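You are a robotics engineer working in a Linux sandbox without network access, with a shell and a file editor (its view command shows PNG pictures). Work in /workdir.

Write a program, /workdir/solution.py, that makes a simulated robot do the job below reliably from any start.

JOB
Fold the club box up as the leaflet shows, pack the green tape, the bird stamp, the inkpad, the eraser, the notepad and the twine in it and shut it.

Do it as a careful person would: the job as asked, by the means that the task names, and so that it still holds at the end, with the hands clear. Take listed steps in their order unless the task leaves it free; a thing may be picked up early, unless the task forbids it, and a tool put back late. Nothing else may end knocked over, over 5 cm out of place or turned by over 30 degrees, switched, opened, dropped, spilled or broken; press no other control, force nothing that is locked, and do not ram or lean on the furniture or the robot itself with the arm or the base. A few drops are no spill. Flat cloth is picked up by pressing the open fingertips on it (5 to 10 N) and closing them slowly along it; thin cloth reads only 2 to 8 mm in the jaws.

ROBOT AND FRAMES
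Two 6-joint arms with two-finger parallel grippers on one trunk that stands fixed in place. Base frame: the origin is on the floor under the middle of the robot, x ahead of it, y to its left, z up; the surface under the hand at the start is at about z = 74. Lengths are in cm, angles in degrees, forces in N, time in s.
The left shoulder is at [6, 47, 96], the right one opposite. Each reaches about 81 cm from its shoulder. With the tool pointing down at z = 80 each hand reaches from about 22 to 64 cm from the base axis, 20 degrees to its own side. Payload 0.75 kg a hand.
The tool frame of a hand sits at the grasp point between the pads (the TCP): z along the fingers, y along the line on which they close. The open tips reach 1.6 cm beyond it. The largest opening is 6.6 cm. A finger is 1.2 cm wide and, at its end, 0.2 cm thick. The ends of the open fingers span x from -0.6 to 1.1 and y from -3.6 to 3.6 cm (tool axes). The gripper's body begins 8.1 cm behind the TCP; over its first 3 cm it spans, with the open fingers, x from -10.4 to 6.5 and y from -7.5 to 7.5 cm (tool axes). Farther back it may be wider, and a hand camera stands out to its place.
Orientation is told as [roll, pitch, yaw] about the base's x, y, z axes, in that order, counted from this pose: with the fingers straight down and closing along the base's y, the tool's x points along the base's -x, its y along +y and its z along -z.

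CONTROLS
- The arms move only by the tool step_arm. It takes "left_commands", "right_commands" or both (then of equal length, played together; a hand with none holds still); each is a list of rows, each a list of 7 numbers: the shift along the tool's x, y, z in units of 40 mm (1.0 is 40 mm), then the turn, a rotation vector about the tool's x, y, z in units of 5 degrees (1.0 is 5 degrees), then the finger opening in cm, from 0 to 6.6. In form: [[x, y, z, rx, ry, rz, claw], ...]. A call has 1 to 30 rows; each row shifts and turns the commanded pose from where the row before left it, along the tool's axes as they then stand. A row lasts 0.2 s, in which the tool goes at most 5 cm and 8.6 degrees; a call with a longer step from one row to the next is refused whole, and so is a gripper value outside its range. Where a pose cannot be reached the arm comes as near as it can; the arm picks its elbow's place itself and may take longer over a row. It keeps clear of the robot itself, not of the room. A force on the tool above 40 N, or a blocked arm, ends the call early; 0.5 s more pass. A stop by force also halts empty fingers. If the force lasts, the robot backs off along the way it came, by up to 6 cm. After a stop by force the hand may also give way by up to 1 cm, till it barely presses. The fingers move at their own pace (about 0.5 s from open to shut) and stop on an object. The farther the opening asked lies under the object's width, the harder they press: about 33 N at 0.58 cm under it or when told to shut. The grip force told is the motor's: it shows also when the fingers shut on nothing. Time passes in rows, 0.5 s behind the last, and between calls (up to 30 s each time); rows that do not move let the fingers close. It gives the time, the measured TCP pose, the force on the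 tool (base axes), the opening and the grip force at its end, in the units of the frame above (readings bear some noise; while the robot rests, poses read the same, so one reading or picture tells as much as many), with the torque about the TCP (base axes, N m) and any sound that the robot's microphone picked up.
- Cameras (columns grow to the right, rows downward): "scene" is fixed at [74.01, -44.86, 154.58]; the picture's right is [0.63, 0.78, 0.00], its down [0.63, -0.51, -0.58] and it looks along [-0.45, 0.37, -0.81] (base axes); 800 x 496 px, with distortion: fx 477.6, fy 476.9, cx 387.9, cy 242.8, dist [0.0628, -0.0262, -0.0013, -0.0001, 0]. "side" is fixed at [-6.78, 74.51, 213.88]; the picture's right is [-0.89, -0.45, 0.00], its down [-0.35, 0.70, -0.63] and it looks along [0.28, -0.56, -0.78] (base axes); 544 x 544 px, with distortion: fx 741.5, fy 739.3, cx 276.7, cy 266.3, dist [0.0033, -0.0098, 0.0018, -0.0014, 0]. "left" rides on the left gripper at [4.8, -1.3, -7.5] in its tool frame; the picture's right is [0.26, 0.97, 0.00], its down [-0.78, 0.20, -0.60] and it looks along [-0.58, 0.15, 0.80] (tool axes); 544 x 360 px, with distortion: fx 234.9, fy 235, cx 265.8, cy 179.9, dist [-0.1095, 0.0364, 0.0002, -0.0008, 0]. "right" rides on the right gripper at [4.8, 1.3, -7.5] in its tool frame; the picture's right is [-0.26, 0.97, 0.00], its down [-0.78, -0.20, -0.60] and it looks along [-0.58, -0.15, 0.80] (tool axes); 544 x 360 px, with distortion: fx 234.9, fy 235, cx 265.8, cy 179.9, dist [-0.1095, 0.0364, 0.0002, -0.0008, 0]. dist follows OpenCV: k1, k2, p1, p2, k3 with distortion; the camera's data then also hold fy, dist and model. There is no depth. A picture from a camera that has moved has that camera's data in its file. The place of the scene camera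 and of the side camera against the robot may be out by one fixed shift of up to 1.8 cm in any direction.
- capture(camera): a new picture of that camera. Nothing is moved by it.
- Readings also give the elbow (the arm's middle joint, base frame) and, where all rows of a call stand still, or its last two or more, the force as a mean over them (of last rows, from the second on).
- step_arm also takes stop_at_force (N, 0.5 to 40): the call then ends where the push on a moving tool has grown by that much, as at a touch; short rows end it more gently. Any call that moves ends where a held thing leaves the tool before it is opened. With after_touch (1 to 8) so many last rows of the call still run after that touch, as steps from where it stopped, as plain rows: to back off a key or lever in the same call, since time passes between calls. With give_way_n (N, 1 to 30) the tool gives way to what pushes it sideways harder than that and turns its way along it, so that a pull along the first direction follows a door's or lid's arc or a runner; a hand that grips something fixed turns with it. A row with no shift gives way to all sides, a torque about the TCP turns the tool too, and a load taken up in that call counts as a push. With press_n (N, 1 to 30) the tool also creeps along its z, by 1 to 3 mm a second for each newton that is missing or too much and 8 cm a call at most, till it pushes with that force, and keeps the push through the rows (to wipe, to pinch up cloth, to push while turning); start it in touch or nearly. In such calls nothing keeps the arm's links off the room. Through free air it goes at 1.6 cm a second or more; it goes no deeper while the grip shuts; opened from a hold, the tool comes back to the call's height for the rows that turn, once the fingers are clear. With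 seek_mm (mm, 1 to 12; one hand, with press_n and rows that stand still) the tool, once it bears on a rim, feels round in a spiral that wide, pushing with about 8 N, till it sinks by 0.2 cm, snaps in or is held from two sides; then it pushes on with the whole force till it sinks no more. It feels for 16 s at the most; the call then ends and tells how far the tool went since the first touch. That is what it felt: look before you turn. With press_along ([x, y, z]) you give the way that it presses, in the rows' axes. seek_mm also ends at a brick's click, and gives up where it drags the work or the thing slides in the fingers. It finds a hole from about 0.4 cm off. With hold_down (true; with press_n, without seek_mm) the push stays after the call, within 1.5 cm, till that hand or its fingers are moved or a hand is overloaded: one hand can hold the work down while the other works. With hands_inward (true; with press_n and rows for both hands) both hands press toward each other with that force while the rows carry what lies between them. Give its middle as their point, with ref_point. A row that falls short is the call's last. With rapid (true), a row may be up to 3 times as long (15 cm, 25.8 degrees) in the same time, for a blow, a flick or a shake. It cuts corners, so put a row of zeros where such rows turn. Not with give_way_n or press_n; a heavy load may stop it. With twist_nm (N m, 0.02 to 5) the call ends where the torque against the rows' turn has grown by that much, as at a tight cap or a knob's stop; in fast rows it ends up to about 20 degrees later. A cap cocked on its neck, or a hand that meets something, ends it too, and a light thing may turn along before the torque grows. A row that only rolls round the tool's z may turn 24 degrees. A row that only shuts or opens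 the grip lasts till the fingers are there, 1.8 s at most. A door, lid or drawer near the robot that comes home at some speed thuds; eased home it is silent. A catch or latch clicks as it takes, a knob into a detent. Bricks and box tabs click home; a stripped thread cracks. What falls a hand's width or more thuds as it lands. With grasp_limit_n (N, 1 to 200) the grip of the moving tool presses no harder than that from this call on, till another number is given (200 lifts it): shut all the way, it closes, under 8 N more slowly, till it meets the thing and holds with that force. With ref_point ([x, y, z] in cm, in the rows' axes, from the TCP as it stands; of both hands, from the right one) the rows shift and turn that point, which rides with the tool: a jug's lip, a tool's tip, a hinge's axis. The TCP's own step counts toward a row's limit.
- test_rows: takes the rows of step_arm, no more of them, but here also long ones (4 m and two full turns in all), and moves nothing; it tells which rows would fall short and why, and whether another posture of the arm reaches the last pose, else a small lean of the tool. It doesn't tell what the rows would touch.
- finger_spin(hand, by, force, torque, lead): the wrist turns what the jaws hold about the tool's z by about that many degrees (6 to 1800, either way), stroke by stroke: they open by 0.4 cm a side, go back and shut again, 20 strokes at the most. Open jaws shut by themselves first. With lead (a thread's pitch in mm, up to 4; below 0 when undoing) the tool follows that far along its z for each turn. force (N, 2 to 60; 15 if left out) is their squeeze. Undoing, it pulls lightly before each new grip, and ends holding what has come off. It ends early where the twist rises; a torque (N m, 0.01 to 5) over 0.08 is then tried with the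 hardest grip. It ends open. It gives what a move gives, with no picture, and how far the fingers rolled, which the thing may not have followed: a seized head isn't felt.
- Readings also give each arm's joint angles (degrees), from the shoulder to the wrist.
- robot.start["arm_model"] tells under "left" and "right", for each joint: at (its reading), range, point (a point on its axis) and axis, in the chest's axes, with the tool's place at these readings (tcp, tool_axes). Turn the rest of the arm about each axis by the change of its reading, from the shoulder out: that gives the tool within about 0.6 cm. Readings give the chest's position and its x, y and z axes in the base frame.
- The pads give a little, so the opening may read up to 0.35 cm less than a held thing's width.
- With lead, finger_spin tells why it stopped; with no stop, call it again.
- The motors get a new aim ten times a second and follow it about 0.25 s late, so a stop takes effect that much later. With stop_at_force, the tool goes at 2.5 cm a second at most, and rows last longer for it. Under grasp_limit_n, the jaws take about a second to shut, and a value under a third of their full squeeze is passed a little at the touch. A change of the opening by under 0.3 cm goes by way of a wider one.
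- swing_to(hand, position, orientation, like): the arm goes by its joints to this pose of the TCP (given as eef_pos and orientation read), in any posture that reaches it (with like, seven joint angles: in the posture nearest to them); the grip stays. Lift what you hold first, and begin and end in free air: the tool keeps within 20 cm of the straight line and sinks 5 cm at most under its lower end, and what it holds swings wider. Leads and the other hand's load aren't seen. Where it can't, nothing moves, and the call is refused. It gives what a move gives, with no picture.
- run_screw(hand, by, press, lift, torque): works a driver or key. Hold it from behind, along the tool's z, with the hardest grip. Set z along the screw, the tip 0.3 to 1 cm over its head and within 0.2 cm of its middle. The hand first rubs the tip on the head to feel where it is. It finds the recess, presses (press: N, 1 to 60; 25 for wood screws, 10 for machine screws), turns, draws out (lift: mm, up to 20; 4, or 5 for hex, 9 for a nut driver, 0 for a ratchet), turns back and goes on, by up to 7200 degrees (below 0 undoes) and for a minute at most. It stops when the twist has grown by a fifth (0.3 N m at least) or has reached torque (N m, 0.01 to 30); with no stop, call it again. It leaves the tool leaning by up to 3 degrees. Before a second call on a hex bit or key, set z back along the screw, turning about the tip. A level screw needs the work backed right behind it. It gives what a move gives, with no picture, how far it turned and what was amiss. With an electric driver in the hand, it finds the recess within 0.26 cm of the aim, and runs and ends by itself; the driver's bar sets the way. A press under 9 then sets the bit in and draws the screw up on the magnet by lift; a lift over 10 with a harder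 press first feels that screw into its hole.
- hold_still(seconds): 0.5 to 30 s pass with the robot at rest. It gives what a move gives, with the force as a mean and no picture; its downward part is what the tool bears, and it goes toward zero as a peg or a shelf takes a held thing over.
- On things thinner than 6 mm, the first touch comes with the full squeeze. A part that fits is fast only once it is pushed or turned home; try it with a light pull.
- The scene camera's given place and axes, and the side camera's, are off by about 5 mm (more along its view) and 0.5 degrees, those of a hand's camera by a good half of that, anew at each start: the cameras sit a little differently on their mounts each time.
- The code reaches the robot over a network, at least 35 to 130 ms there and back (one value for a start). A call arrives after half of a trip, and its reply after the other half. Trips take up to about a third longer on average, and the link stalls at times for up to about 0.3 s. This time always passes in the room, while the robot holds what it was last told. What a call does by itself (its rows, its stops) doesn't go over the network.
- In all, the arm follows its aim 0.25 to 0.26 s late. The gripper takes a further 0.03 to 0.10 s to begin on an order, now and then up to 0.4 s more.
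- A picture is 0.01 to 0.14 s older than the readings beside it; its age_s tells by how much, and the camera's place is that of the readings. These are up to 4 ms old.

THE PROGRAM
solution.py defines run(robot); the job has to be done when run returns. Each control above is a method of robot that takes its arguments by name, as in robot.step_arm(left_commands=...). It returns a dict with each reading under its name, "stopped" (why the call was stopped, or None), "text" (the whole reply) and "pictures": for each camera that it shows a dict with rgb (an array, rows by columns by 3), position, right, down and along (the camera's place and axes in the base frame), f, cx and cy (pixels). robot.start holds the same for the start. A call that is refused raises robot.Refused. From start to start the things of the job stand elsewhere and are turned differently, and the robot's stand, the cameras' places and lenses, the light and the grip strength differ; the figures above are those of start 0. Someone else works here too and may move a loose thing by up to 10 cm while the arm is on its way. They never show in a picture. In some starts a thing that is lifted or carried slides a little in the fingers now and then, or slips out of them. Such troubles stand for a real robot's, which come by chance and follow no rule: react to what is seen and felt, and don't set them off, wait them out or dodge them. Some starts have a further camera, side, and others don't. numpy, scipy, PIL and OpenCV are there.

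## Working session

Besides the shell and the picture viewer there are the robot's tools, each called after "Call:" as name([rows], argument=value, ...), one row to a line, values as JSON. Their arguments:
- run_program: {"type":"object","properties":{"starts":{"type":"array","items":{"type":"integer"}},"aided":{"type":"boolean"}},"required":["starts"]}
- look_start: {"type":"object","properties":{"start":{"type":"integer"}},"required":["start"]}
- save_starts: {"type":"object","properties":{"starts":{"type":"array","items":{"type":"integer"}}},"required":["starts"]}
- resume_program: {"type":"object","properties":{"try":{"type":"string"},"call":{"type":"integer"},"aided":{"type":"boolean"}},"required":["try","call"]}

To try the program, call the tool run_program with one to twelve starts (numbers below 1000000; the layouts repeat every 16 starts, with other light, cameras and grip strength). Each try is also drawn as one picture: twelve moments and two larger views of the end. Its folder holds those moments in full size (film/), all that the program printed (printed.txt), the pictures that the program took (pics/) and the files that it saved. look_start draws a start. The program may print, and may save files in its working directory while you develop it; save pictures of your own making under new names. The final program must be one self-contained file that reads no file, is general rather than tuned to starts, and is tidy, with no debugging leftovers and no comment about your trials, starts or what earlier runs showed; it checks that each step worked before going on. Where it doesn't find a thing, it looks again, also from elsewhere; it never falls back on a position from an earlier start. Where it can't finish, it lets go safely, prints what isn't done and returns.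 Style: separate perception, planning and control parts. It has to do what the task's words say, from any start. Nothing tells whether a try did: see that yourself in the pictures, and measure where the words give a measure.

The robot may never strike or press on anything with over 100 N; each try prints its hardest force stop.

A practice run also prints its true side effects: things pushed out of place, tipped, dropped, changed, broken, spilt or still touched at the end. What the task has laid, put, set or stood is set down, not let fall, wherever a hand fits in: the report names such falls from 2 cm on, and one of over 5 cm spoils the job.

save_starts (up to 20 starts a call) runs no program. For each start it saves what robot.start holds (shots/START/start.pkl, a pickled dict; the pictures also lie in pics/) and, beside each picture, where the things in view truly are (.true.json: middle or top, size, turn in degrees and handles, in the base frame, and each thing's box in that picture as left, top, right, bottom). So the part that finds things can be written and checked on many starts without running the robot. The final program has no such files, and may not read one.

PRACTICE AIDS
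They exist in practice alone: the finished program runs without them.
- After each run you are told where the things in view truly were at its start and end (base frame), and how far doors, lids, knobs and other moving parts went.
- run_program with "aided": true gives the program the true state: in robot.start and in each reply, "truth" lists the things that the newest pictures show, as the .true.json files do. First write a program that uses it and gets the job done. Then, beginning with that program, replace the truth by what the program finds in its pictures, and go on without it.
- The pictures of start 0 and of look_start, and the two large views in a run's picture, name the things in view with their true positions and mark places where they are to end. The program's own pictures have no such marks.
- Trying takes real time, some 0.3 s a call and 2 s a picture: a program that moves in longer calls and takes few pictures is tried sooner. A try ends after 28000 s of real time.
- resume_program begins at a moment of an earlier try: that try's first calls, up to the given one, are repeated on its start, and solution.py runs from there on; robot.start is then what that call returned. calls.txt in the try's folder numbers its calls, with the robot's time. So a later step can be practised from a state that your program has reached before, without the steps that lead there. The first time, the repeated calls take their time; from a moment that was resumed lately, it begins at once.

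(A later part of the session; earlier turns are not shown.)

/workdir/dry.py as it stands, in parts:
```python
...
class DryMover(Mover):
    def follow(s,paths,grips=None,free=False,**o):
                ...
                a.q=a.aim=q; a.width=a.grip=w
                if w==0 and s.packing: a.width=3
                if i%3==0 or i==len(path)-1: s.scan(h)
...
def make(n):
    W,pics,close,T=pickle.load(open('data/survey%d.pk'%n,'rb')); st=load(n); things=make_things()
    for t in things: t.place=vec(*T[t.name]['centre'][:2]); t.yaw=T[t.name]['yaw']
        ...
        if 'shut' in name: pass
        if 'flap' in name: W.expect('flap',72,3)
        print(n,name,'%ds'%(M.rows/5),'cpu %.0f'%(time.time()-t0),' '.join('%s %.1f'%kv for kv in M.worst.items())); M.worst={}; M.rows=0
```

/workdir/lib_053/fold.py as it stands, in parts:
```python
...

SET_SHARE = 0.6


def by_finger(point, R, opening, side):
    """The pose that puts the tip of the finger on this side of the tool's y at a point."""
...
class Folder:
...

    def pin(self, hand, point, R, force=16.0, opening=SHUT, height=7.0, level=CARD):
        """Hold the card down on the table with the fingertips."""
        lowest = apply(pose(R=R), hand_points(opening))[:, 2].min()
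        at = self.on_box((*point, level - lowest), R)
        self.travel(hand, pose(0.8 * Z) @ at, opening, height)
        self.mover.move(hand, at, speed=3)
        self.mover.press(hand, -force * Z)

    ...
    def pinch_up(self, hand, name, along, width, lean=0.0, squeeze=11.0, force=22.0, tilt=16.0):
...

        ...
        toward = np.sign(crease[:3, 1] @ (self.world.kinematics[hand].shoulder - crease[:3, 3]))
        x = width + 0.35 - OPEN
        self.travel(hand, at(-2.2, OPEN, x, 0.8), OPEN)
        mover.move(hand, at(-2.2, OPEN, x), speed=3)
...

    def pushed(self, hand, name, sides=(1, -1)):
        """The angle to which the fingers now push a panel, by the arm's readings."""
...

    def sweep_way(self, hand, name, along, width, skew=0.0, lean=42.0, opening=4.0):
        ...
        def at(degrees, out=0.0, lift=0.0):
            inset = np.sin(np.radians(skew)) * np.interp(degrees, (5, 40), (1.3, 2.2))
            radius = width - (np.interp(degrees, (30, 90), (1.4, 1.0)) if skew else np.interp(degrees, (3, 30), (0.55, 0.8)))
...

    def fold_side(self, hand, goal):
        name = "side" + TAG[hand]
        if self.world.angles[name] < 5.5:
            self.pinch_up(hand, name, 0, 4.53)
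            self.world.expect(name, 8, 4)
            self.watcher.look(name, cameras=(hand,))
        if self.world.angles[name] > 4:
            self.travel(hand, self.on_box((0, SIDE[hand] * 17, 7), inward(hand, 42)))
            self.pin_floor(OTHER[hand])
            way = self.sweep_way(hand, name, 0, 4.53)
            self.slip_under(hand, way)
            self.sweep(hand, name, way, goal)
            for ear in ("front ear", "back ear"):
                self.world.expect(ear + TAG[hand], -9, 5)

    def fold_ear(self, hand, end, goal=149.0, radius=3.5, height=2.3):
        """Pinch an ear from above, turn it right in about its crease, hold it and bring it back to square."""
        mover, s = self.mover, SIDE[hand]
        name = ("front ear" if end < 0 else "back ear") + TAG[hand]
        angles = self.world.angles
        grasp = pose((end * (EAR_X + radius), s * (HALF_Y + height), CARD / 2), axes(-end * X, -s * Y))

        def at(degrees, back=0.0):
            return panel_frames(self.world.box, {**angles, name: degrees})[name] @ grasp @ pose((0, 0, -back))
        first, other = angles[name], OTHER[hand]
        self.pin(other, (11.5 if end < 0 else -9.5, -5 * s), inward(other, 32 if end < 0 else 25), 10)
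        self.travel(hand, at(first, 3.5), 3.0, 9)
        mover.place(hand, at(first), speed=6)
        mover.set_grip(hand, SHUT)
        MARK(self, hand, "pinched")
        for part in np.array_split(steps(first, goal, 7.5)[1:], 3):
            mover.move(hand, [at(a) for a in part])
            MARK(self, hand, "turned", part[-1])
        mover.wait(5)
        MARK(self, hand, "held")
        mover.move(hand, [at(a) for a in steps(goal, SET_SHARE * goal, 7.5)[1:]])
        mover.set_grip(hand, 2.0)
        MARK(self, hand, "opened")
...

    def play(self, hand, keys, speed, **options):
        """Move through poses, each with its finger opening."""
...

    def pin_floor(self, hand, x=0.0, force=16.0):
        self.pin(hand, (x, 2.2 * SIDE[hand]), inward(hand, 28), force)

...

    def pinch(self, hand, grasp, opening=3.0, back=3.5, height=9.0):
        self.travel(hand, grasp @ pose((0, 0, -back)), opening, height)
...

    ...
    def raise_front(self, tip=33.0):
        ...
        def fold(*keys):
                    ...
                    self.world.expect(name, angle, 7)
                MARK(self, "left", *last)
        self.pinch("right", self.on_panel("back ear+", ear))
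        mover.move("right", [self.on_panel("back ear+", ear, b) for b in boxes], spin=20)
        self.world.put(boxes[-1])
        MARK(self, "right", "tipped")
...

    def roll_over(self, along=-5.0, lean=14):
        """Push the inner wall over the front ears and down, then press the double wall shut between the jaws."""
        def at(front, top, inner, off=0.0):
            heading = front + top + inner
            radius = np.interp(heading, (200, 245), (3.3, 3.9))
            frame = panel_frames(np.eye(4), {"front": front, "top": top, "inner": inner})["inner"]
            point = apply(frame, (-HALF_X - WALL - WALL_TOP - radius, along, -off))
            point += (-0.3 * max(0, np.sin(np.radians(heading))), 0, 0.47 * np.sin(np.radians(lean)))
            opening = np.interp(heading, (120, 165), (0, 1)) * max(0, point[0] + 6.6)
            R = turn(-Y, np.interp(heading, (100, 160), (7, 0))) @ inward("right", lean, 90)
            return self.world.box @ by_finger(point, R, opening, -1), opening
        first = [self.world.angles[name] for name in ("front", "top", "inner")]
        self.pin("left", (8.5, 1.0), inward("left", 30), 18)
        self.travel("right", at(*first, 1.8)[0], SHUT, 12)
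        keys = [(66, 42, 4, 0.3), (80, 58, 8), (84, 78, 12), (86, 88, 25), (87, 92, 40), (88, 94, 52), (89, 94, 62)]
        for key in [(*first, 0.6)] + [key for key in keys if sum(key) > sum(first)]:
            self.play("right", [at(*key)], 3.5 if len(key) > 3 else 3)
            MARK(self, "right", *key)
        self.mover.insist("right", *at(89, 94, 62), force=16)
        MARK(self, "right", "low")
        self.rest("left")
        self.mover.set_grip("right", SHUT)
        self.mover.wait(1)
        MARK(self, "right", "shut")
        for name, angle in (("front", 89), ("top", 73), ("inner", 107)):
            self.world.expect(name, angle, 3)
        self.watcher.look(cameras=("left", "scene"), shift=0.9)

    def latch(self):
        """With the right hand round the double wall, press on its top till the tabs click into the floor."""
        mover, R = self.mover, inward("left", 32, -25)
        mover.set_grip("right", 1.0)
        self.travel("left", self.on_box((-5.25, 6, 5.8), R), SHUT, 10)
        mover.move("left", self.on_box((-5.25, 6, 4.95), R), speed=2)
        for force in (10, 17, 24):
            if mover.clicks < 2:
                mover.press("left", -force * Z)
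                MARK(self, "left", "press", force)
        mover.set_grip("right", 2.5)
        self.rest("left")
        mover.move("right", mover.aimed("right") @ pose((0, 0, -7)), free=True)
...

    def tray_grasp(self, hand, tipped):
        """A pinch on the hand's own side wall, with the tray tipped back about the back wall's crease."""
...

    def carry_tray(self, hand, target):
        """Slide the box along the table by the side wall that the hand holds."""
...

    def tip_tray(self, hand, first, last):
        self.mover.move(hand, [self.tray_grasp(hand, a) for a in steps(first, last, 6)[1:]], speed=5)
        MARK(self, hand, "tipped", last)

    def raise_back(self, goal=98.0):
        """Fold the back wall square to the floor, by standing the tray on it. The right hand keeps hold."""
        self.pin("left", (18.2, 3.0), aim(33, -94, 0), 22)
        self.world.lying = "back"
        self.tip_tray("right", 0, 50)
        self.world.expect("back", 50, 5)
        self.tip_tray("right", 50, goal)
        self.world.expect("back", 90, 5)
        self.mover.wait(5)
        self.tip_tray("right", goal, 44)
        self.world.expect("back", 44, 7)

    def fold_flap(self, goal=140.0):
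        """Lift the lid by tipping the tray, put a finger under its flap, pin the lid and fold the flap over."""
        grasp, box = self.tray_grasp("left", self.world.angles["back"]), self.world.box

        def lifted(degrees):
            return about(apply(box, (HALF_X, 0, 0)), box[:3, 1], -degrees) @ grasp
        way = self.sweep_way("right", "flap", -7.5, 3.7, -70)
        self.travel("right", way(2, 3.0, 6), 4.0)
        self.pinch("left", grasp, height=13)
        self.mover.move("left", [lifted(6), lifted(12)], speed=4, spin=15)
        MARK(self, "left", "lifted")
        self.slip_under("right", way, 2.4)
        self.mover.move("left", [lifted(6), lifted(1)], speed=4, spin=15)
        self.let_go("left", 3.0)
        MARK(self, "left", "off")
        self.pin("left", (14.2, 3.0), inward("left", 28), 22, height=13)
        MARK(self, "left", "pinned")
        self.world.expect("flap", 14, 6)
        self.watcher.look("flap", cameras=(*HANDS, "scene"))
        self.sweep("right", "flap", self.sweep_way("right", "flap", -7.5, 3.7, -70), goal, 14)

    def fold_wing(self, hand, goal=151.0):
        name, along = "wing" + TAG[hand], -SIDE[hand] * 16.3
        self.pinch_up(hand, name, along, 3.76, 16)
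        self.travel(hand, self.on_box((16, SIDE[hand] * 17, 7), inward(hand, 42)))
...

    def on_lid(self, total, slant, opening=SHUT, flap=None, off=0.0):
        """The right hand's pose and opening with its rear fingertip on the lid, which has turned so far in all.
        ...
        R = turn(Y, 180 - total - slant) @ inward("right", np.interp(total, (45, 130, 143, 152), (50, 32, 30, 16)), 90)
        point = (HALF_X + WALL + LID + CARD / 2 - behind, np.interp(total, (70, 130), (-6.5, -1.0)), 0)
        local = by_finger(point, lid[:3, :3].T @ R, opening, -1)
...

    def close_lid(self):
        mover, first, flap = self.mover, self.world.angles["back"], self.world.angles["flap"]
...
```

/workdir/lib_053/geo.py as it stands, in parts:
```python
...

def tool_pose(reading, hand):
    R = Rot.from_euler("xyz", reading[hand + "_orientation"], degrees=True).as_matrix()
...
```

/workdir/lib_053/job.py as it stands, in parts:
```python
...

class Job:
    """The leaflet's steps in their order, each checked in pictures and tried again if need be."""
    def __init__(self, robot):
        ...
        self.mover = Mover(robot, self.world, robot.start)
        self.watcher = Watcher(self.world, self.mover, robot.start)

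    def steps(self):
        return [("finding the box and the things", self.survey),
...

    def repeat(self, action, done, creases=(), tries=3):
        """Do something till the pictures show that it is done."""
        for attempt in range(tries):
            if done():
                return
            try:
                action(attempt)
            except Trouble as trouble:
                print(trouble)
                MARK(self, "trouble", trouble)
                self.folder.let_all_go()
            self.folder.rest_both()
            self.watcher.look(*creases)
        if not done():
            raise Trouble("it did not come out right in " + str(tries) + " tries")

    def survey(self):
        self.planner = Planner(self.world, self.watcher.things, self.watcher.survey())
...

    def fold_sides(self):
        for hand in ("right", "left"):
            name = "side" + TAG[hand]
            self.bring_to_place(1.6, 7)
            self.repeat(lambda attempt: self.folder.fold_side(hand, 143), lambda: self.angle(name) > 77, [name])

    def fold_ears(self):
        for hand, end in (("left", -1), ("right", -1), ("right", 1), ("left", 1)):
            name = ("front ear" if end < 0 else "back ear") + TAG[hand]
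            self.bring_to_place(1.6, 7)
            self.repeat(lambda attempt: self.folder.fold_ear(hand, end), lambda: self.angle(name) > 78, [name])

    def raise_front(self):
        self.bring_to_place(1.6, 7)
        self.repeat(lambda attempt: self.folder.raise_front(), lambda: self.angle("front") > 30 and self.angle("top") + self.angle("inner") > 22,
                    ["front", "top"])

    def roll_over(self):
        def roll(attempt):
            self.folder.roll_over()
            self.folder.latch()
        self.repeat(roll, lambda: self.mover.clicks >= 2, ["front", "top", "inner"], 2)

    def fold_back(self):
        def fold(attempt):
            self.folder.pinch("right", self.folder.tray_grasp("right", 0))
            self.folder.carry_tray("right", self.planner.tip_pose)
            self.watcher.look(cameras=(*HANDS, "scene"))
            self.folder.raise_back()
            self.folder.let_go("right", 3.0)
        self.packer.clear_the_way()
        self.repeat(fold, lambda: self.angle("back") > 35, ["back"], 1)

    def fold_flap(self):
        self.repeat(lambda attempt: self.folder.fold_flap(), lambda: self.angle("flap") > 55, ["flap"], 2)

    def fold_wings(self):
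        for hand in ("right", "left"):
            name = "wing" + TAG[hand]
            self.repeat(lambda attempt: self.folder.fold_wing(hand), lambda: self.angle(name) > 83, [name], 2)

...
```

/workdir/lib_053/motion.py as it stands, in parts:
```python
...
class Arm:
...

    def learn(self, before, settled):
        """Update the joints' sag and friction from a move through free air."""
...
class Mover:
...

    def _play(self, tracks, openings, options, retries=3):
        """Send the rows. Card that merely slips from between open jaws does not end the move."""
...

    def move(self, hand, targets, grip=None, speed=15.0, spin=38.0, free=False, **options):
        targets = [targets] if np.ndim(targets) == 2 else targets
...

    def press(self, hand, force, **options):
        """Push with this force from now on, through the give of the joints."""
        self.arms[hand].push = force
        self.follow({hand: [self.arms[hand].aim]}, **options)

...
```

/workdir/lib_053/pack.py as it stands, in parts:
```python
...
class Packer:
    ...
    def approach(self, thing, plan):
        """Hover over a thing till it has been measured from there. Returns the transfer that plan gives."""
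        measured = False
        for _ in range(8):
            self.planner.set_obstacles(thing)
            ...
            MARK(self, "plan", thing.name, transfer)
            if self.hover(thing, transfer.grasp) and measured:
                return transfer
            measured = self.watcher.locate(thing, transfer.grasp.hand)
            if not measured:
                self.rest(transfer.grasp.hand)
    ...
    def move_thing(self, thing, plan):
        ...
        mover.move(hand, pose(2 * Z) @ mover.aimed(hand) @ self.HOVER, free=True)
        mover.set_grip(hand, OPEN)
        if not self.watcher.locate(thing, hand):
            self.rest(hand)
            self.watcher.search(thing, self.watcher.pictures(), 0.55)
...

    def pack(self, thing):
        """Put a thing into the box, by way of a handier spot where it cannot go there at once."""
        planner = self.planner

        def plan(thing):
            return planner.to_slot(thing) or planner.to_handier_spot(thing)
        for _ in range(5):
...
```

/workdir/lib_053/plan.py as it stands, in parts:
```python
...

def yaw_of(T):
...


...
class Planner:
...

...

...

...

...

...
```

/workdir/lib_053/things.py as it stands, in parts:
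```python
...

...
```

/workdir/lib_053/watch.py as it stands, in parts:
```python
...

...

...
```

View /workdir/v.png

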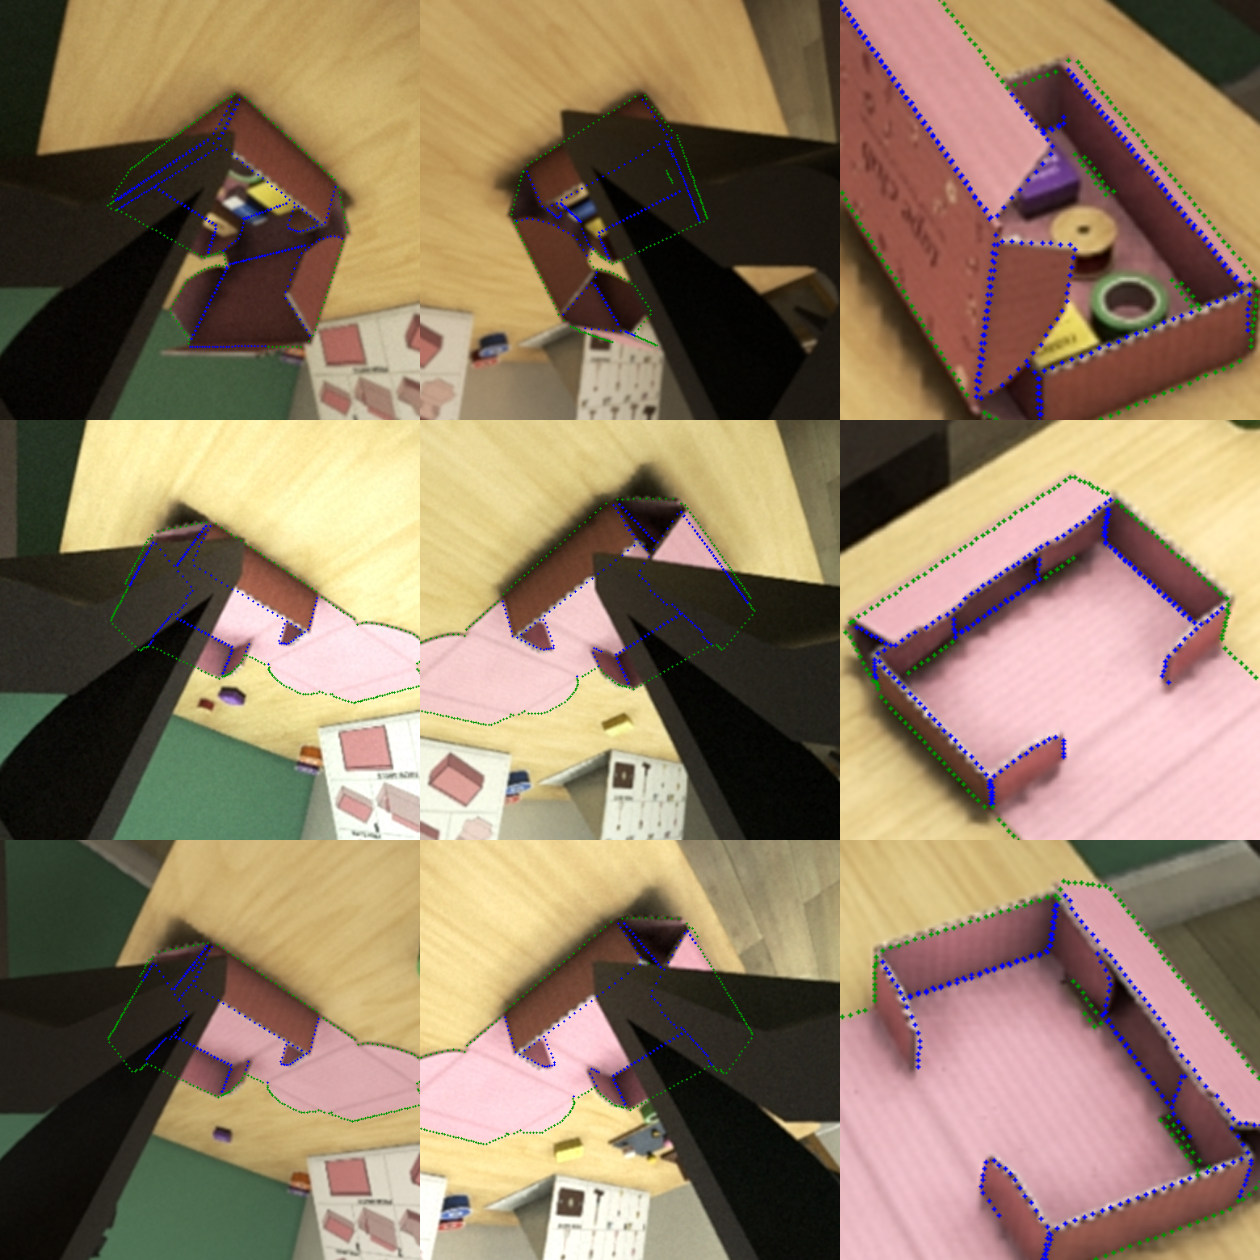

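```bash
cd /workdir; cat > edit.py <<'EOF'
def sub(path, old, new, count=1):
    path='/workdir/lib/'+path; s=open(path).read(); assert old in s, (path, old[:60]); open(path,'w').write(s.replace(old,new,count))
def between(path, first, last, new):
    path='/workdir/lib/'+path; s=open(path).read(); i=s.index(first); j=s.index(last,i) if last else len(s); open(path,'w').write(s[:i]+new+s[j:])
EOF
python - <<'EOF'
from edit import *
# ---- motion
sub('motion.py','''    def learn(self, before, settled):''','''    def relax(self):
        """Note that the robot has made the measured pose its command, as it does after a stop."""
        self.command, self.aim, self.sense, self.push, self.load = self.q.copy(), self.q.copy(), np.zeros(6), None, None

    def learn(self, before, settled):''')
between('motion.py','    def _play(self','    def move(self','''    def _play(self, tracks, openings, options, retries=6):
        """Send the rows. Card that merely slips from between open jaws does not end the move."""
        rows, owners = self._rows(tracks, openings)
        for first in range(0, len(owners), 30):
            try:
                reply = self.robot.step_arm(**{h + "_commands": r[first:first + 30] for h, r in rows.items()}, **options)
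                self._take(reply)
                why = reply["stopped"] or next((key for key in reply if "out of reach" in key), None)
            except self.robot.Refused as refusal:
                why = str(refusal)
            if not why:
                continue
            if "left the tool" not in why or not retries or self.carrying:
                for hand, arm in self.arms.items():
                    arm.relax()
                    arm.grip = openings[hand][min(owners[first], len(openings[hand]) - 1)] if hand in tracks else arm.grip
                raise Trouble(why)
            row = re.search(r"row (\\d+)", why)
            step = owners[min(len(owners) - 1, first + (int(row.group(1)) - 1 if row else 0))]
            count = owners[-1] + 1 - step
            rest = {h: [arm.q] + (tracks[h][-count:] if h in tracks else [arm.command] * count) for h, arm in self.arms.items()}
            grips = {h: openings[h][-count:] if h in tracks else [arm.grip] * count for h, arm in self.arms.items()}
            return self._play(rest, grips, {}, retries - 1)

''')
sub('motion.py','''openings[hand][min(owners[first], len(openings[hand]) - 1)] if''','''openings[hand][owners[first]] if''')
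sub('motion.py','''    def press(self, hand, force, **options):''','''    def press(self, hand, force):''')
sub('motion.py','''        self.follow({hand: [self.arms[hand].aim]}, **options)''','''        self.follow({hand: [self.arms[hand].aim]})''')
# ---- things
sub('things.py','''        self.place = self.yaw = None
''','''        self.place = self.yaw = self.in_box = None

    def stow(self, box):
        """Note that it lies in the box, and goes wherever the box goes."""
        self.in_box = inverse(box) @ pose((*self.place, TABLE), turn(Z, self.yaw or 0))

    def ride(self, box):
        T = box @ self.in_box
        self.place, self.yaw = T[:2, 3], None if self.yaw is None else yaw_of(T)
''')
sub('plan.py','''def yaw_of(T):
    return np.degrees(np.arctan2(T[1, 0], T[0, 0]))


''','')
sub('geo.py','''def tool_pose(''','''def yaw_of(T):
    return np.degrees(np.arctan2(T[1, 0], T[0, 0]))


def tool_pose(''')
# ---- plan
sub('plan.py','''        self.loose = cKDTree(np.vstack([card[card[:, 2] > TABLE + 1.0], *others]))
''','''        self.loose = cKDTree(np.vstack([card[card[:, 2] > TABLE + 1.0], *others]))
        self.high_card = card[card[:, 2] > TABLE + 3.5][::2]
''')
sub('plan.py','''    def approach_clearance(self, T, opening):
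        return self.clearance(apply(T, approach_points(round(opening, 1))))
''','''    def body_clearance(self, T, back=0.0):
        """How far the hand's body, also where it is drawn back so far, stays from the box, beyond the margin needed."""
        card = apply(inverse(T), self.high_card)
        outside = [np.maximum(0, np.maximum(low - back * Z - card, card - high)) for low, high in BODY]
        return np.linalg.norm(outside, axis=2).min(initial=9) - 1.2

    def approach_clearance(self, T, opening):
        return min(self.clearance(apply(T, approach_points(round(opening, 1)))), self.body_clearance(T, 8))
''')
sub('plan.py','''all(self.clearance(apply(T, points)) > least for T, least in zip(way[1:], needed))''','''all(self.clearance(apply(T, points)) > least and self.body_clearance(T) > least for T, least in zip(way[1:], needed))''')
sub('plan.py','''    def is_packed(self, thing):
        """Whether a thing lies in the box, clear of where the flap and the wings go in."""
        x, y, _ = apply(inverse(self.world.box), thing.surface()).T
        return x.min() > -4.45 and x.max() < 5.6 and np.abs(y).max() < 8.2
''','''    def is_packed(self, thing, slack=0.0):
        """Whether a thing lies in the box, clear of where the flap and the wings go in."""
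        x, y, _ = apply(inverse(self.world.box), thing.surface()).T
        return x.min() > -4.45 - slack and x.max() < 5.6 + slack and np.abs(y).max() < 8.2 + slack
''')
# ---- watch
sub('watch.py','''        for thing in self.things:
            grid = Grid(thing.place - 14''','''        for thing in (thing for thing in self.things if thing.in_box is None):
            grid = Grid(thing.place - 14''')
sub('watch.py','''        if not cameras:
            self.track_things(pictures)
''','''        for thing in self.things:
            if thing.in_box is not None:
                thing.ride(world.box)
        if not cameras:
            self.track_things(pictures)
''')
sub('watch.py','''        heights = height_map(self.world, pictures)
''','''        self.world.yaw_range = 60
        heights = height_map(self.world, pictures)
''')
# ---- pack
sub('pack.py','''        measured = False
        for _ in range(8):''','''        measured = settled = False
        for _ in range(8):''')
sub('pack.py','''            if self.hover(thing, transfer.grasp) and measured:
                return transfer
            measured = self.watcher.locate(thing, transfer.grasp.hand)
''','''            if (self.hover(thing, transfer.grasp) and measured) or settled:
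                return transfer
            before = thing.place if measured else np.inf
            measured = self.watcher.locate(thing, transfer.grasp.hand)
            settled = measured and np.linalg.norm(thing.place - before) < 0.8
''')
between('pack.py','    def pack(self, thing):',None,'''    def pack(self, thing):
        """Put a thing into the box, or on a handier spot where it cannot go there at once."""
        self.move_thing(thing, lambda thing: self.planner.to_slot(thing) or self.planner.to_handier_spot(thing))
        for hand in HANDS:
            self.rest(hand)
''')
# ---- fold
sub('fold.py','''    def pin(self, hand, point, R, force=16.0, opening=SHUT, height=7.0, level=CARD):
        """Hold the card down on the table with the fingertips."""
        lowest = apply(pose(R=R), hand_points(opening))[:, 2].min()
        at = self.on_box((*point, level - lowest), R)
        self.travel(hand, pose(0.8 * Z) @ at, opening, height)
''','''    def pin(self, hand, point, R, force=16.0, height=7.0, level=CARD):
        """Hold the card down on the table with the fingertips."""
        lowest = apply(pose(R=R), hand_points(SHUT))[:, 2].min()
        at = self.on_box((*point, level - lowest), R)
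        self.travel(hand, pose(0.8 * Z) @ at, SHUT, height)
''')
between('fold.py','''        x = width + 0.35 - OPEN
''','''    def pushed(''','''        x, roll = width + 0.35 - OPEN, -2.2
        for _ in range(3):
            self.travel(hand, at(roll, OPEN, x, 0.8), OPEN, 0.5 if mover.aimed(hand)[2, 3] < TABLE + 3 else 7.0)
            mover.move(hand, at(roll, OPEN, x), speed=3)
            mover.press(hand, -force * Z)
            MARK(self, hand, "pressed")
            before = mover.tip(hand)
            mover.follow({hand: [arm.aim] * 5}, {hand: SHUT}, grasp_limit_n=squeeze)
            MARK(self, hand, "squeezed")
            if arm.width > 5.2:
                break
            arm.push = None
            mover.move(hand, at(roll, OPEN, x, 1.5), OPEN, free=True)
            mover.set_grip(hand, OPEN)
            roll += 2.2 if crease[:3, 0] @ (slid - before)[:3, 3] > 0 else -2.2
        else:
            mover.set_grip(hand, OPEN, grasp_limit_n=200)
            raise Trouble(f"the {name}'s edge was not caught")
        opening, level = arm.width, roll + 2.2
        x = apply(inverse(crease) @ mover.tip(hand), (0, inner * opening / 2, 0))[0]
        mover.move(hand, [at(level + a, opening - 0.15 * (a / 17) ** 2, x) for a in steps(0, tilt, 2.4)], spin=12)
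        mover.wait(1.5)
        MARK(self, hand, "lifted")
        arm.push = None
        mover.move(hand, at(level + tilt, arm.width, x, 0.5))
        mover.move(hand, at(0, OPEN, x, 5), OPEN, free=True, grasp_limit_n=200)
        self.world.expect(name, 9, 4)
        self.watcher.look(name, cameras=(hand,))

''')
sub('fold.py','''            if arm.width > 5.2:
                break
            arm.push = None
            mover.move(hand, at(roll, OPEN, x, 1.5), OPEN, free=True)
            mover.set_grip(hand, OPEN)
            roll += 2.2 if crease[:3, 0] @ (slid - before)[:3, 3] > 0 else -2.2
''','''            if arm.width > 5.2:
                break
            roll += 2.2 if crease[:3, 0] @ (mover.tip(hand) - before)[:3, 3] > 0 else -2.2
            arm.push = None
            mover.move(hand, at(roll, OPEN, x, 1.5), free=True)
            mover.set_grip(hand, OPEN)
''')
sub('fold.py','''            self.travel(hand, at(roll, OPEN, x, 0.8), OPEN, 0.5 if mover.aimed(hand)[2, 3] < TABLE + 3 else 7.0)
''','''            mover.place(hand, at(roll, OPEN, x, 0.8))
''')
sub('fold.py','''        x, roll = width + 0.35 - OPEN, -2.2
''','''        x, roll = width + 0.35 - OPEN, -2.2
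        self.travel(hand, at(roll, OPEN, x, 0.8), OPEN)
''')
sub('fold.py','''            mover.place(hand, at(roll, OPEN, x, 0.8))
            mover.move(hand, at(roll, OPEN, x), speed=3)''','''            mover.move(hand, at(roll, OPEN, x), speed=3)''')
sub('fold.py','''            mover.set_grip(hand, OPEN)
        else:''','''            mover.set_grip(hand, OPEN)
            mover.place(hand, at(roll, OPEN, x, 0.8))
        else:''')
sub('fold.py','(5, 40), (1.3, 2.2))','(5, 40), (1.3, 1.5))')
between('fold.py','    def fold_side(','    def play(','''    def fold_side(self, hand, goal):
        name = "side" + TAG[hand]
        if self.world.angles[name] < 5.5:
            self.pinch_up(hand, name, 0, 4.53)
        if self.world.angles[name] > 4:
            self.travel(hand, self.on_box((0, SIDE[hand] * 17, 7), inward(hand, 42)))
            self.pin(OTHER[hand], (0, -2.2 * SIDE[hand]), inward(OTHER[hand], 28))
            way = self.sweep_way(hand, name, 0, 4.53)
            self.slip_under(hand, way)
            self.sweep(hand, name, way, goal)
            for ear in ("front ear", "back ear"):
                self.world.expect(ear + TAG[hand], -15, 7)

    def fold_ear(self, hand, end, goal, radius=3.5, height=2.3):
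        """Pinch an ear from above, turn it right in about its crease, hold it and bring it back to square."""
        mover, s, other = self.mover, SIDE[hand], OTHER[hand]
        name, side = ("front ear" if end < 0 else "back ear") + TAG[hand], "side" + TAG[hand]
        first, leaning = self.world.angles[name], self.world.angles[side]
        grasp = pose((end * (EAR_X + radius), s * (HALF_Y + height), CARD / 2), axes(-end * X, -s * Y))

        def at(degrees):
            upright = np.interp(degrees, (first, first + 30), (leaning, np.clip(leaning, 87, 90)))
            return self.on_panel(name, grasp, **{name: degrees, side: upright})
        if end < 0:
            self.pin(other, (13.3, -5 * s), aim(32, 70 * s, 40 * s), 10)
        else:
            self.pin(other, (-9.5, -5 * s), inward(other, 25), 10)
        self.pinch(hand, at(first))
        mover.move(hand, [at(a) for a in steps(first, goal, 7.5)[1:]])
        mover.wait(5)
        MARK(self, hand, "held")
        mover.move(hand, [at(a) for a in steps(goal, 0.6 * goal, 7.5)[1:]])
        self.let_go(hand)
        self.world.expect(name, set_angle(goal), 6)

''')
sub('fold.py','SET_SHARE = 0.6\n\n\n','')
between('fold.py','    def pin_floor(','    def pinch(','')
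sub('fold.py','''        MARK(self, hand, "pinched")

    def let_go''','''        MARK(self, hand, "pinched")
        self.check_hold(hand)

    def check_hold(self, hand):
        if self.mover.arms[hand].width < CARD / 2:
            raise Trouble(f"the {hand} hand holds no card")

    def let_go''')
sub('fold.py','''                MARK(self, "left", *last)
''','''                MARK(self, "left", *last)
                for hand in HANDS:
                    self.check_hold(hand)
''')
between('fold.py','    def roll_over(','    def tray_grasp(','''    def roll_over(self, along=-5.0, lean=14):
        """Push the inner wall over the front ears and down, then press the double wall shut between the jaws."""
        mover, first = self.mover, [self.world.angles[name] for name in ("front", "top", "inner")]

        def by(side, point, opening, tilt):
            R = turn(-Y, tilt) @ inward("right", lean, 90)
            return self.world.box @ by_finger(point + 0.47 * np.sin(np.radians(lean)) * Z, R, opening, side), opening

        def at(front, top, inner, off=0.0):
            heading = front + top + inner
            radius = np.interp(heading, (200, 245), (3.3, 3.9))
            frame = panel_frames(np.eye(4), {"front": front, "top": top, "inner": inner})["inner"]
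            point = apply(frame, (-HALF_X - WALL - WALL_TOP - radius, along, -off)) - 0.3 * max(0, np.sin(np.radians(heading))) * X
            opening = np.interp(heading, (120, 165), (0, 1)) * max(0, point[0] + np.interp(heading, (245, 259), (6.6, 6.2)))
            return by(-1, point, opening, np.interp(heading, (100, 160), (7, 0)))
        keys = [(66, 42, 4, 0.3), (80, 58, 8), (82, 68, 10), (84, 78, 12), (85, 83, 18), (86, 88, 25), (86.5, 90, 32),
                (87, 92, 40), (88, 94, 52), (89, 94, 62)]
        if sum(first) < 125:
            way = [at(*first, 1.8), at(*first, 0.6)] + [at(*key) for key in keys if sum(key) > sum(first)]
        else:
            behind = -HALF_X - 1.0 - WALL * np.cos(np.radians(first[0]))
            way = [by(1, vec(x, along, z), opening, 20) for x, z, opening in ((behind, 8, 6.4), (behind, 2.8, 6.4), (-6.1, 3.6, 6.4), (-6.1, 3.6, 4.6))]
            way += [at(*key) for key in keys[5:]]
        self.pin("left", (8.5, 1.0), inward("left", 30), 18)
        self.travel("right", *way[0], 12)
        for index, key in enumerate(way[1:], 1):
            self.play("right", [key], 3.2)
            MARK(self, "right", "roll", index)
            if np.linalg.norm(mover.arms["right"].force) > 26:
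                self.play("right", way[index - 1::-1], 6)
                raise Trouble("the inner wall caught on an ear")
        for key in (keys[-1], (89, 90, 80)):
            mover.insist("right", *at(*key), force=16)
            MARK(self, "right", "low")
        self.rest("left")
        mover.set_grip("right", SHUT)
        mover.wait(1)
        MARK(self, "right", "shut")
        for name, angle in (("front", 89), ("top", 73), ("inner", 107)):
            self.world.expect(name, angle, 3)
        self.watcher.look(cameras=("left", "scene"), shift=0.9)

    def latch(self):
        """With the right hand round the double wall, press on its top till the tabs click into the floor."""
        mover, R = self.mover, inward("left", 32, -25)
        mover.set_grip("right", 1.0)
        self.travel("left", self.on_box((-5.25, 6, 5.8), R), SHUT, 10)
        mover.move("left", self.on_box((-5.25, 6, 4.95), R), speed=2)
        for force in (10, 17, 24, 31):
            if mover.clicks < 2 and np.linalg.norm(mover.arms["left"].force) < 30:
                mover.press("left", -force * Z)
                MARK(self, "left", "press", force)
        mover.set_grip("right", 2.5)
        self.rest("left")
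        mover.move("right", mover.aimed("right") @ pose((0, 0, -7)), free=True)
        for name, angle in (("front", 90), ("top", 81), ("inner", 99), ("side+", 89), ("side-", 89), ("front ear+", 90), ("front ear-", 90)):
            self.world.expect(name, angle, 3)

''')
between('fold.py','    def carry_tray(','    def on_lid(','''    def tip_tray(self, hand, first, last):
        self.mover.move(hand, [self.tray_grasp(hand, a) for a in steps(first, last, 6)[1:]], speed=5)
        MARK(self, hand, "tipped", last)
        self.check_hold(hand)

    def carry_tray(self, target):
        """Take the box by its right wall, set it on its floor and slide it to a pose. The hand keeps hold."""
        tipped = self.world.angles["back"] if self.world.lying == "back" else 0
        self.pinch("right", self.tray_grasp("right", tipped))
        if tipped:
            self.tip_tray("right", tipped, -4)
            self.world.lying = "floor"
            self.world.expect("back", tipped, 8)
        self.world.put(target)
        self.mover.move("right", self.tray_grasp("right", 0), speed=6, spin=15)
        self.world.loosen(0.4, 3.0)
        MARK(self, "right", "carried")
        self.check_hold("right")

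    def shift_tray(self, target):
        self.carry_tray(target)
        self.let_go("right")

    def fold_back(self, goal):
        """Fold the back wall square to the floor, by standing the tray on it."""
        self.carry_tray(self.planner.tip_pose)
        self.watcher.look(cameras=(*HANDS, "scene"))
        self.pin("left", (18.2, 3.0), aim(33, -94, 0), 22, 7.0 if self.world.angles["back"] < 8 else 13.0)
        self.world.lying = "back"
        self.world.expect("back", 40, 10)
        self.tip_tray("right", 0, 50)
        self.tip_tray("right", 50, goal)
        self.mover.wait(5)
        self.tip_tray("right", goal, 44)
        self.let_go("right", 3.0)

    def lift_lid(self, way):
        """Lift the lid by tipping the tray, and put a finger under its flap."""
        grasp, box = self.tray_grasp("left", self.world.angles["back"]), self.world.box

        def lifted(degrees):
            return about(apply(box, (HALF_X, 0, 0)), box[:3, 1], -degrees) @ grasp
        self.travel("right", way(2, 3.0, 6), 4.0)
        self.pinch("left", grasp, height=13)
        self.mover.move("left", [lifted(6), lifted(12)], speed=4, spin=15)
        MARK(self, "left", "lifted")
        self.check_hold("left")
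        self.slip_under("right", way, 2.4)
        self.mover.move("left", [lifted(6), lifted(1)], speed=4, spin=15)
        self.let_go("left", 3.0)
        self.world.expect("flap", 14, 6)

    def fold_flap(self, goal):
        """Pin the lid and fold its flap over, in two goes with a look between them."""
        def way():
            return self.sweep_way("right", "flap", -7.5, 3.7, -70)
        raised = self.world.angles["flap"] > 20
        if raised:
            self.slip_under("right", way(), 2.4)
        else:
            self.lift_lid(way())
        self.pin("left", (14.2, -0.7), aim(32, -75, 0), 26, 13)
        MARK(self, "left", "pinned")
        self.watcher.look("flap", cameras=(*HANDS, "scene"))
        if not raised:
            self.mover.move("right", [way()(a) for a in (*steps(14, 62, 9)[1:], *steps(62, 8, 14)[1:])], speed=4)
            MARK(self, "right", "started")
            self.world.expect("flap", 26, 8)
            self.watcher.look("flap", cameras=(*HANDS, "scene"))
        self.sweep("right", "flap", way(), goal, 8)

    def fold_wing(self, hand, goal):
        name, along = "wing" + TAG[hand], -SIDE[hand] * 16.3
        if self.world.angles[name] < 6.5:
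            self.pinch_up(hand, name, along, 3.76, 16)
        self.travel(hand, self.on_box((16, SIDE[hand] * 17, 7), inward(hand, 42)))
        self.pin(OTHER[hand], (14.5, -SIDE[hand] * 3.5), inward(OTHER[hand], 25))
        way = self.sweep_way(hand, name, along, 3.76)
        self.slip_under(hand, way)
        self.sweep(hand, name, way, goal)

''')
sub('fold.py','(70, 130), (-6.5, -1.0))','(70, 130), (-6.5, -1.5))')
between('fold.py','    def close_lid(',None,'''    def push_lid(self, *keys):
        self.play("right", [self.on_lid(*key) for key in keys], 4)
        self.world.expect("back", min(keys[-1][0], 90), 3)
        self.world.expect("lid", max(keys[-1][0] - 90, 0), 4)
        MARK(self, "right", *keys[-1])

    def bring_lid_over(self):
        """Hold the box by its front wall, push the lid over from behind and take its flap between the jaws."""
        mover = self.mover
        way = [(total, 180 - total - np.interp(total, (45, 90, 135), (14, 26, 48))) for total in steps(min(self.world.angles["back"], 60), 136, 8)]
        self.pinch("left", self.on_box((-5.33, 7.3, 3.5), inward("left", 40, -90)), 2.6, 3.5)
        mover.press("left", -8 * Z)
        self.travel("right", pose(4 * Z) @ self.on_lid(*way[0], off=1.5)[0], SHUT, 15)
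        mover.place("right", self.on_lid(*way[0], off=1.0)[0], speed=6)
        self.push_lid(*way)
        self.push_lid((137, -8, 3.0), (138, -8, 6.0), (140, 14, 6.0), (142, 35, 6.0))
        self.push_lid((144, 36, None, 85))
        mover.arms["left"].push = None
        self.let_go("left", 1.8, 6)
        self.world.expect("flap", 88, 8)
        self.watcher.look(cameras=("left", "scene"))

    def tuck_flap(self, bend):
        """Bend the flap and lower the lid till the flap is behind the front wall. Returns whether it went in."""
        self.push_lid((146, 36, None, bend - 6))
        self.push_lid((151, 36, None, bend))
        self.push_lid((157, 36, None, bend + 2))
        self.push_lid((162, 31, None, bend + 2))
        self.push_lid((166, 22, None, bend + 1))
        self.push_lid((170, 2, 4.2))
        self.world.expect("flap", 85, 15)
        self.watcher.look("flap", cameras=(*HANDS, "scene"), shift=0.15, yaw=0.7)
        return self.world.angles["flap"] > 75

    def close_lid(self):
        mover = self.mover
        self.bring_lid_over()
        self.pin("left", (-5.55, 5.5), aim(52, -65, 0), 20, 0, 4.72)
        MARK(self, "left", "pinned")
        for bend in (104, 114, 122):
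            if self.tuck_flap(bend):
                break
            self.push_lid((160, -4, 4.2), (146, -8, 4.2), (140, -8, 6.0), (140, 14, 6.0), (142, 35, 6.0))
        else:
            raise Trouble("the flap did not go in")
        mover.arms["left"].push = None
        mover.move("left", pose(1.0 * Z) @ mover.aimed("left") @ pose((0, 0, -6)), free=True)
        self.push_lid((176, -2, 3.2))
        self.push_lid((181, 0, 3.2))
        mover.press("right", -8 * Z)
        MARK(self, "right", "pressed")
        mover.wait(12)
        mover.arms["right"].push = None
        mover.move("right", pose(8 * Z) @ mover.aimed("right"), speed=6, free=True)
        self.world.expect("flap", 90, 4)
''')
# ---- job
between('job.py','    def repeat(','    def survey(','''    def repeat(self, action, done, creases=(), tries=3):
        """Do something till the pictures show that it is done. Both functions are told how often it was tried."""
        for attempt in range(tries):
            if done(attempt):
                return
            try:
                action(attempt)
            except Trouble as trouble:
                print(trouble)
                MARK(self, "trouble", trouble)
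                self.folder.let_all_go()
            self.folder.rest_both()
            self.watcher.look(*creases)
        if not done(tries):
            raise Trouble(f"it did not come out right in {tries} tries")

''')
between('job.py','    def fold_sides(',None,'''    def fold_sides(self):
        for hand in ("right", "left"):
            names = [part + TAG[hand] for part in ("side", "front ear", "back ear")]

            def fold(attempt):
                self.bring_to_place(1.6, 7)
                self.folder.fold_side(hand, 148 + 4 * (self.angle(names[0]) > 60))
            self.repeat(fold, lambda tried: self.angle(names[0]) > 85 - 3 * min(tried, 3), names, 4)

    def fold_ears(self):
        for hand, end in (("left", -1), ("right", -1), ("right", 1), ("left", 1)):
            name = ("front ear" if end < 0 else "back ear") + TAG[hand]

            def fold(attempt):
                self.bring_to_place(1.6, 7)
                self.folder.fold_ear(hand, end, 149 + 3 * (self.angle(name) > 60))
            self.repeat(fold, lambda tried: self.angle(name) > 80 - 2 * tried, [name])

    def raise_front(self):
        def fold(attempt):
            self.bring_to_place(1.6, 7)
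            self.folder.raise_front()
        self.repeat(fold, lambda tried: self.angle("front") > 30 and self.angle("top") + self.angle("inner") > 22, ["front", "top"])

    def roll_over(self):
        def roll(attempt):
            if attempt:
                self.watcher.look("inner")
            self.bring_to_place(2.5, 9)
            self.folder.roll_over()
            self.folder.latch()
        self.repeat(roll, lambda tried: self.mover.clicks >= 2, (), 4)

    def fold_back(self):
        self.packer.clear_the_way()
        self.repeat(lambda attempt: self.folder.fold_back(98), lambda tried: self.angle("back") > 35 and self.world.lying == "back", ["back"])

    def fold_flap(self):
        self.repeat(lambda attempt: self.folder.fold_flap(min(115 + 5 * attempt, 125)),
                    lambda tried: self.angle("flap") > 58 - 3 * tried, ["flap"], 4)

    def fold_wings(self):
        for hand in ("right", "left"):
            name = "wing" + TAG[hand]
            self.repeat(lambda attempt: self.folder.fold_wing(hand, 151 + 4 * (self.angle(name) > 60)),
                        lambda tried: self.angle(name) > 83 - 2 * tried, [name], 4)

    def set_tray(self, goal):
        self.repeat(lambda attempt: self.folder.shift_tray(goal), lambda tried: self.world.lying == "floor" and self.is_at(goal, 2.5, 10), ["back"])

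    def set_down(self):
        self.set_tray(self.planner.pack_pose)

    def pack(self):
        for thing in self.watcher.things:
            def pack(attempt):
                nearer = 3.5 * SIDE[self.planner.side_of(thing)] * Y if attempt > 2 else 0 * Y
                self.set_tray(pose(nearer) @ self.planner.pack_pose)
                self.packer.pack(thing)
            self.repeat(pack, lambda tried: self.planner.is_packed(thing, 0.15 * max(0, tried - 1)), (), 7)
            thing.stow(self.world.box)

    def shut(self):
        def close(attempt):
            self.set_down()
            self.folder.close_lid()
        self.repeat(close, lambda tried: self.angle("back") + self.angle("lid") > 172, ["lid"], 3)
''')
sub('job.py','''class Job:''','''class Job:''')
open('/workdir/lib/job.py','a').write('''
    def give_up(self):
        try:
            if self.folder:
                self.folder.let_all_go()
                self.folder.rest_both()
        except Trouble as trouble:
            print(trouble)


def run(robot):
    job = Job(robot)
    steps = job.steps()
    for index, (_, step) in enumerate(steps):
        try:
            step()
        except Trouble as trouble:
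            print(f"Stopped, as {trouble}. Not done: {', '.join(name for name, _ in steps[index:])}.")
            return job.give_up()
    print("The box is folded, packed and shut.")
''')
sub('job.py','''        self.watcher = Watcher(self.world, self.mover, robot.start)
''','''        self.watcher = Watcher(self.world, self.mover, robot.start)
        self.planner = self.packer = self.folder = None
''')
EOF
sed -i 's/if w==0 and s.packing: a.width=3/if w==0: a.width=3 if s.packing else .18/; s/def press(s,h,f,\*\*o): s.clicks+=int(s.world.angles\[.inner.\]>90)/def press(s,h,f,**o): s.clicks+=int(s.world.angles["inner"]>90)/' dry.py
python - <<'EOF'
s=open('/workdir/dry.py').read()
s=s.replace("st=load(n); things=make_things()","st=load(n); things=make_things(); W.lying='floor'; W.yaw_range=60")
s=s.replace("        if 'flap' in name: W.expect('flap',72,3)\n","")
open('/workdir/dry.py','w').write(s)
EOF
time python dry.py 16 2>&1 | tail -40
```

```text
     green tape left -60 12 [28. 16.] -90 None
     eraser left -42 12 [40.  20.5] -3 None
    slid right [ 38.83 -12.04   6.08] [39.5 -5.9]
16 laying the blank out 56s cpu 6 reach 9.9 plat 3.5 body 7.4 hands 3.3 room 1.8 q4 8.7 things 6.0
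16 folding the sides 82s cpu 5 reach 3.1 plat 11.2 body 3.7 hands 5.1 room 5.1 q4 22.9 things 2.7
16 folding the ears 129s cpu 8 reach 1.7 plat 2.9 body 5.2 hands 2.9 room 6.3 q4 22.0 things 6.7
16 raising the front wall 47s cpu 3 reach 5.8 plat 1.6 body 8.0 hands 4.9 room 6.3 q4 22.4 things 8.2
16 rolling the front wall over 41s cpu 3 reach 4.5 plat 6.0 body 4.9 hands 2.3 room 6.3 q4 22.3 things 8.3
16 folding the back wall 33s cpu 2 reach 3.0 plat 4.0 body 3.8 hands 3.7 room 6.3 q4 32.4 things 8.5
16 folding the lid's flap 42s cpu 2 reach 5.6 plat 10.5 body 3.6 hands 4.3 room 0.6 q4 32.4 things 6.2
16 folding the lid's wings 81s cpu 4 reach 1.9 plat 12.2 body 3.7 hands 5.9 room 4.7 q4 30.7 things 2.2
16 setting the box on its floor 15s cpu 1 reach 13.8 plat 3.2 body 10.8 hands 20.0 room 18.9 q4 39.7 things 12.6
     green tape left -90 12 [34.   3.4] -3 front left
     bird stamp right -75 12 [37.9 -6.4] -3 back right
     inkpad right 60 12 [33.5 -6.2] -3 front right
     eraser left 10 12 [38.1 -1.8] -3 back middle
     notepad left -13 12 [38.4  3. ] -3 back left
     twine right 0 12 [33.7 -1.4] -3 front middle
16 packing the things 123s cpu 15 reach 4.1 plat 3.5 body 8.7 hands 10.5 room 2.0 q4 25.2
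16 shutting the lid 57s cpu 2 reach 5.6 plat 4.3 body 4.2 hands 3.1 room 2.5 q4 24.6 things 2.4
real	0m54.619s
user	0m54.518s
sys	0m0.186s
```

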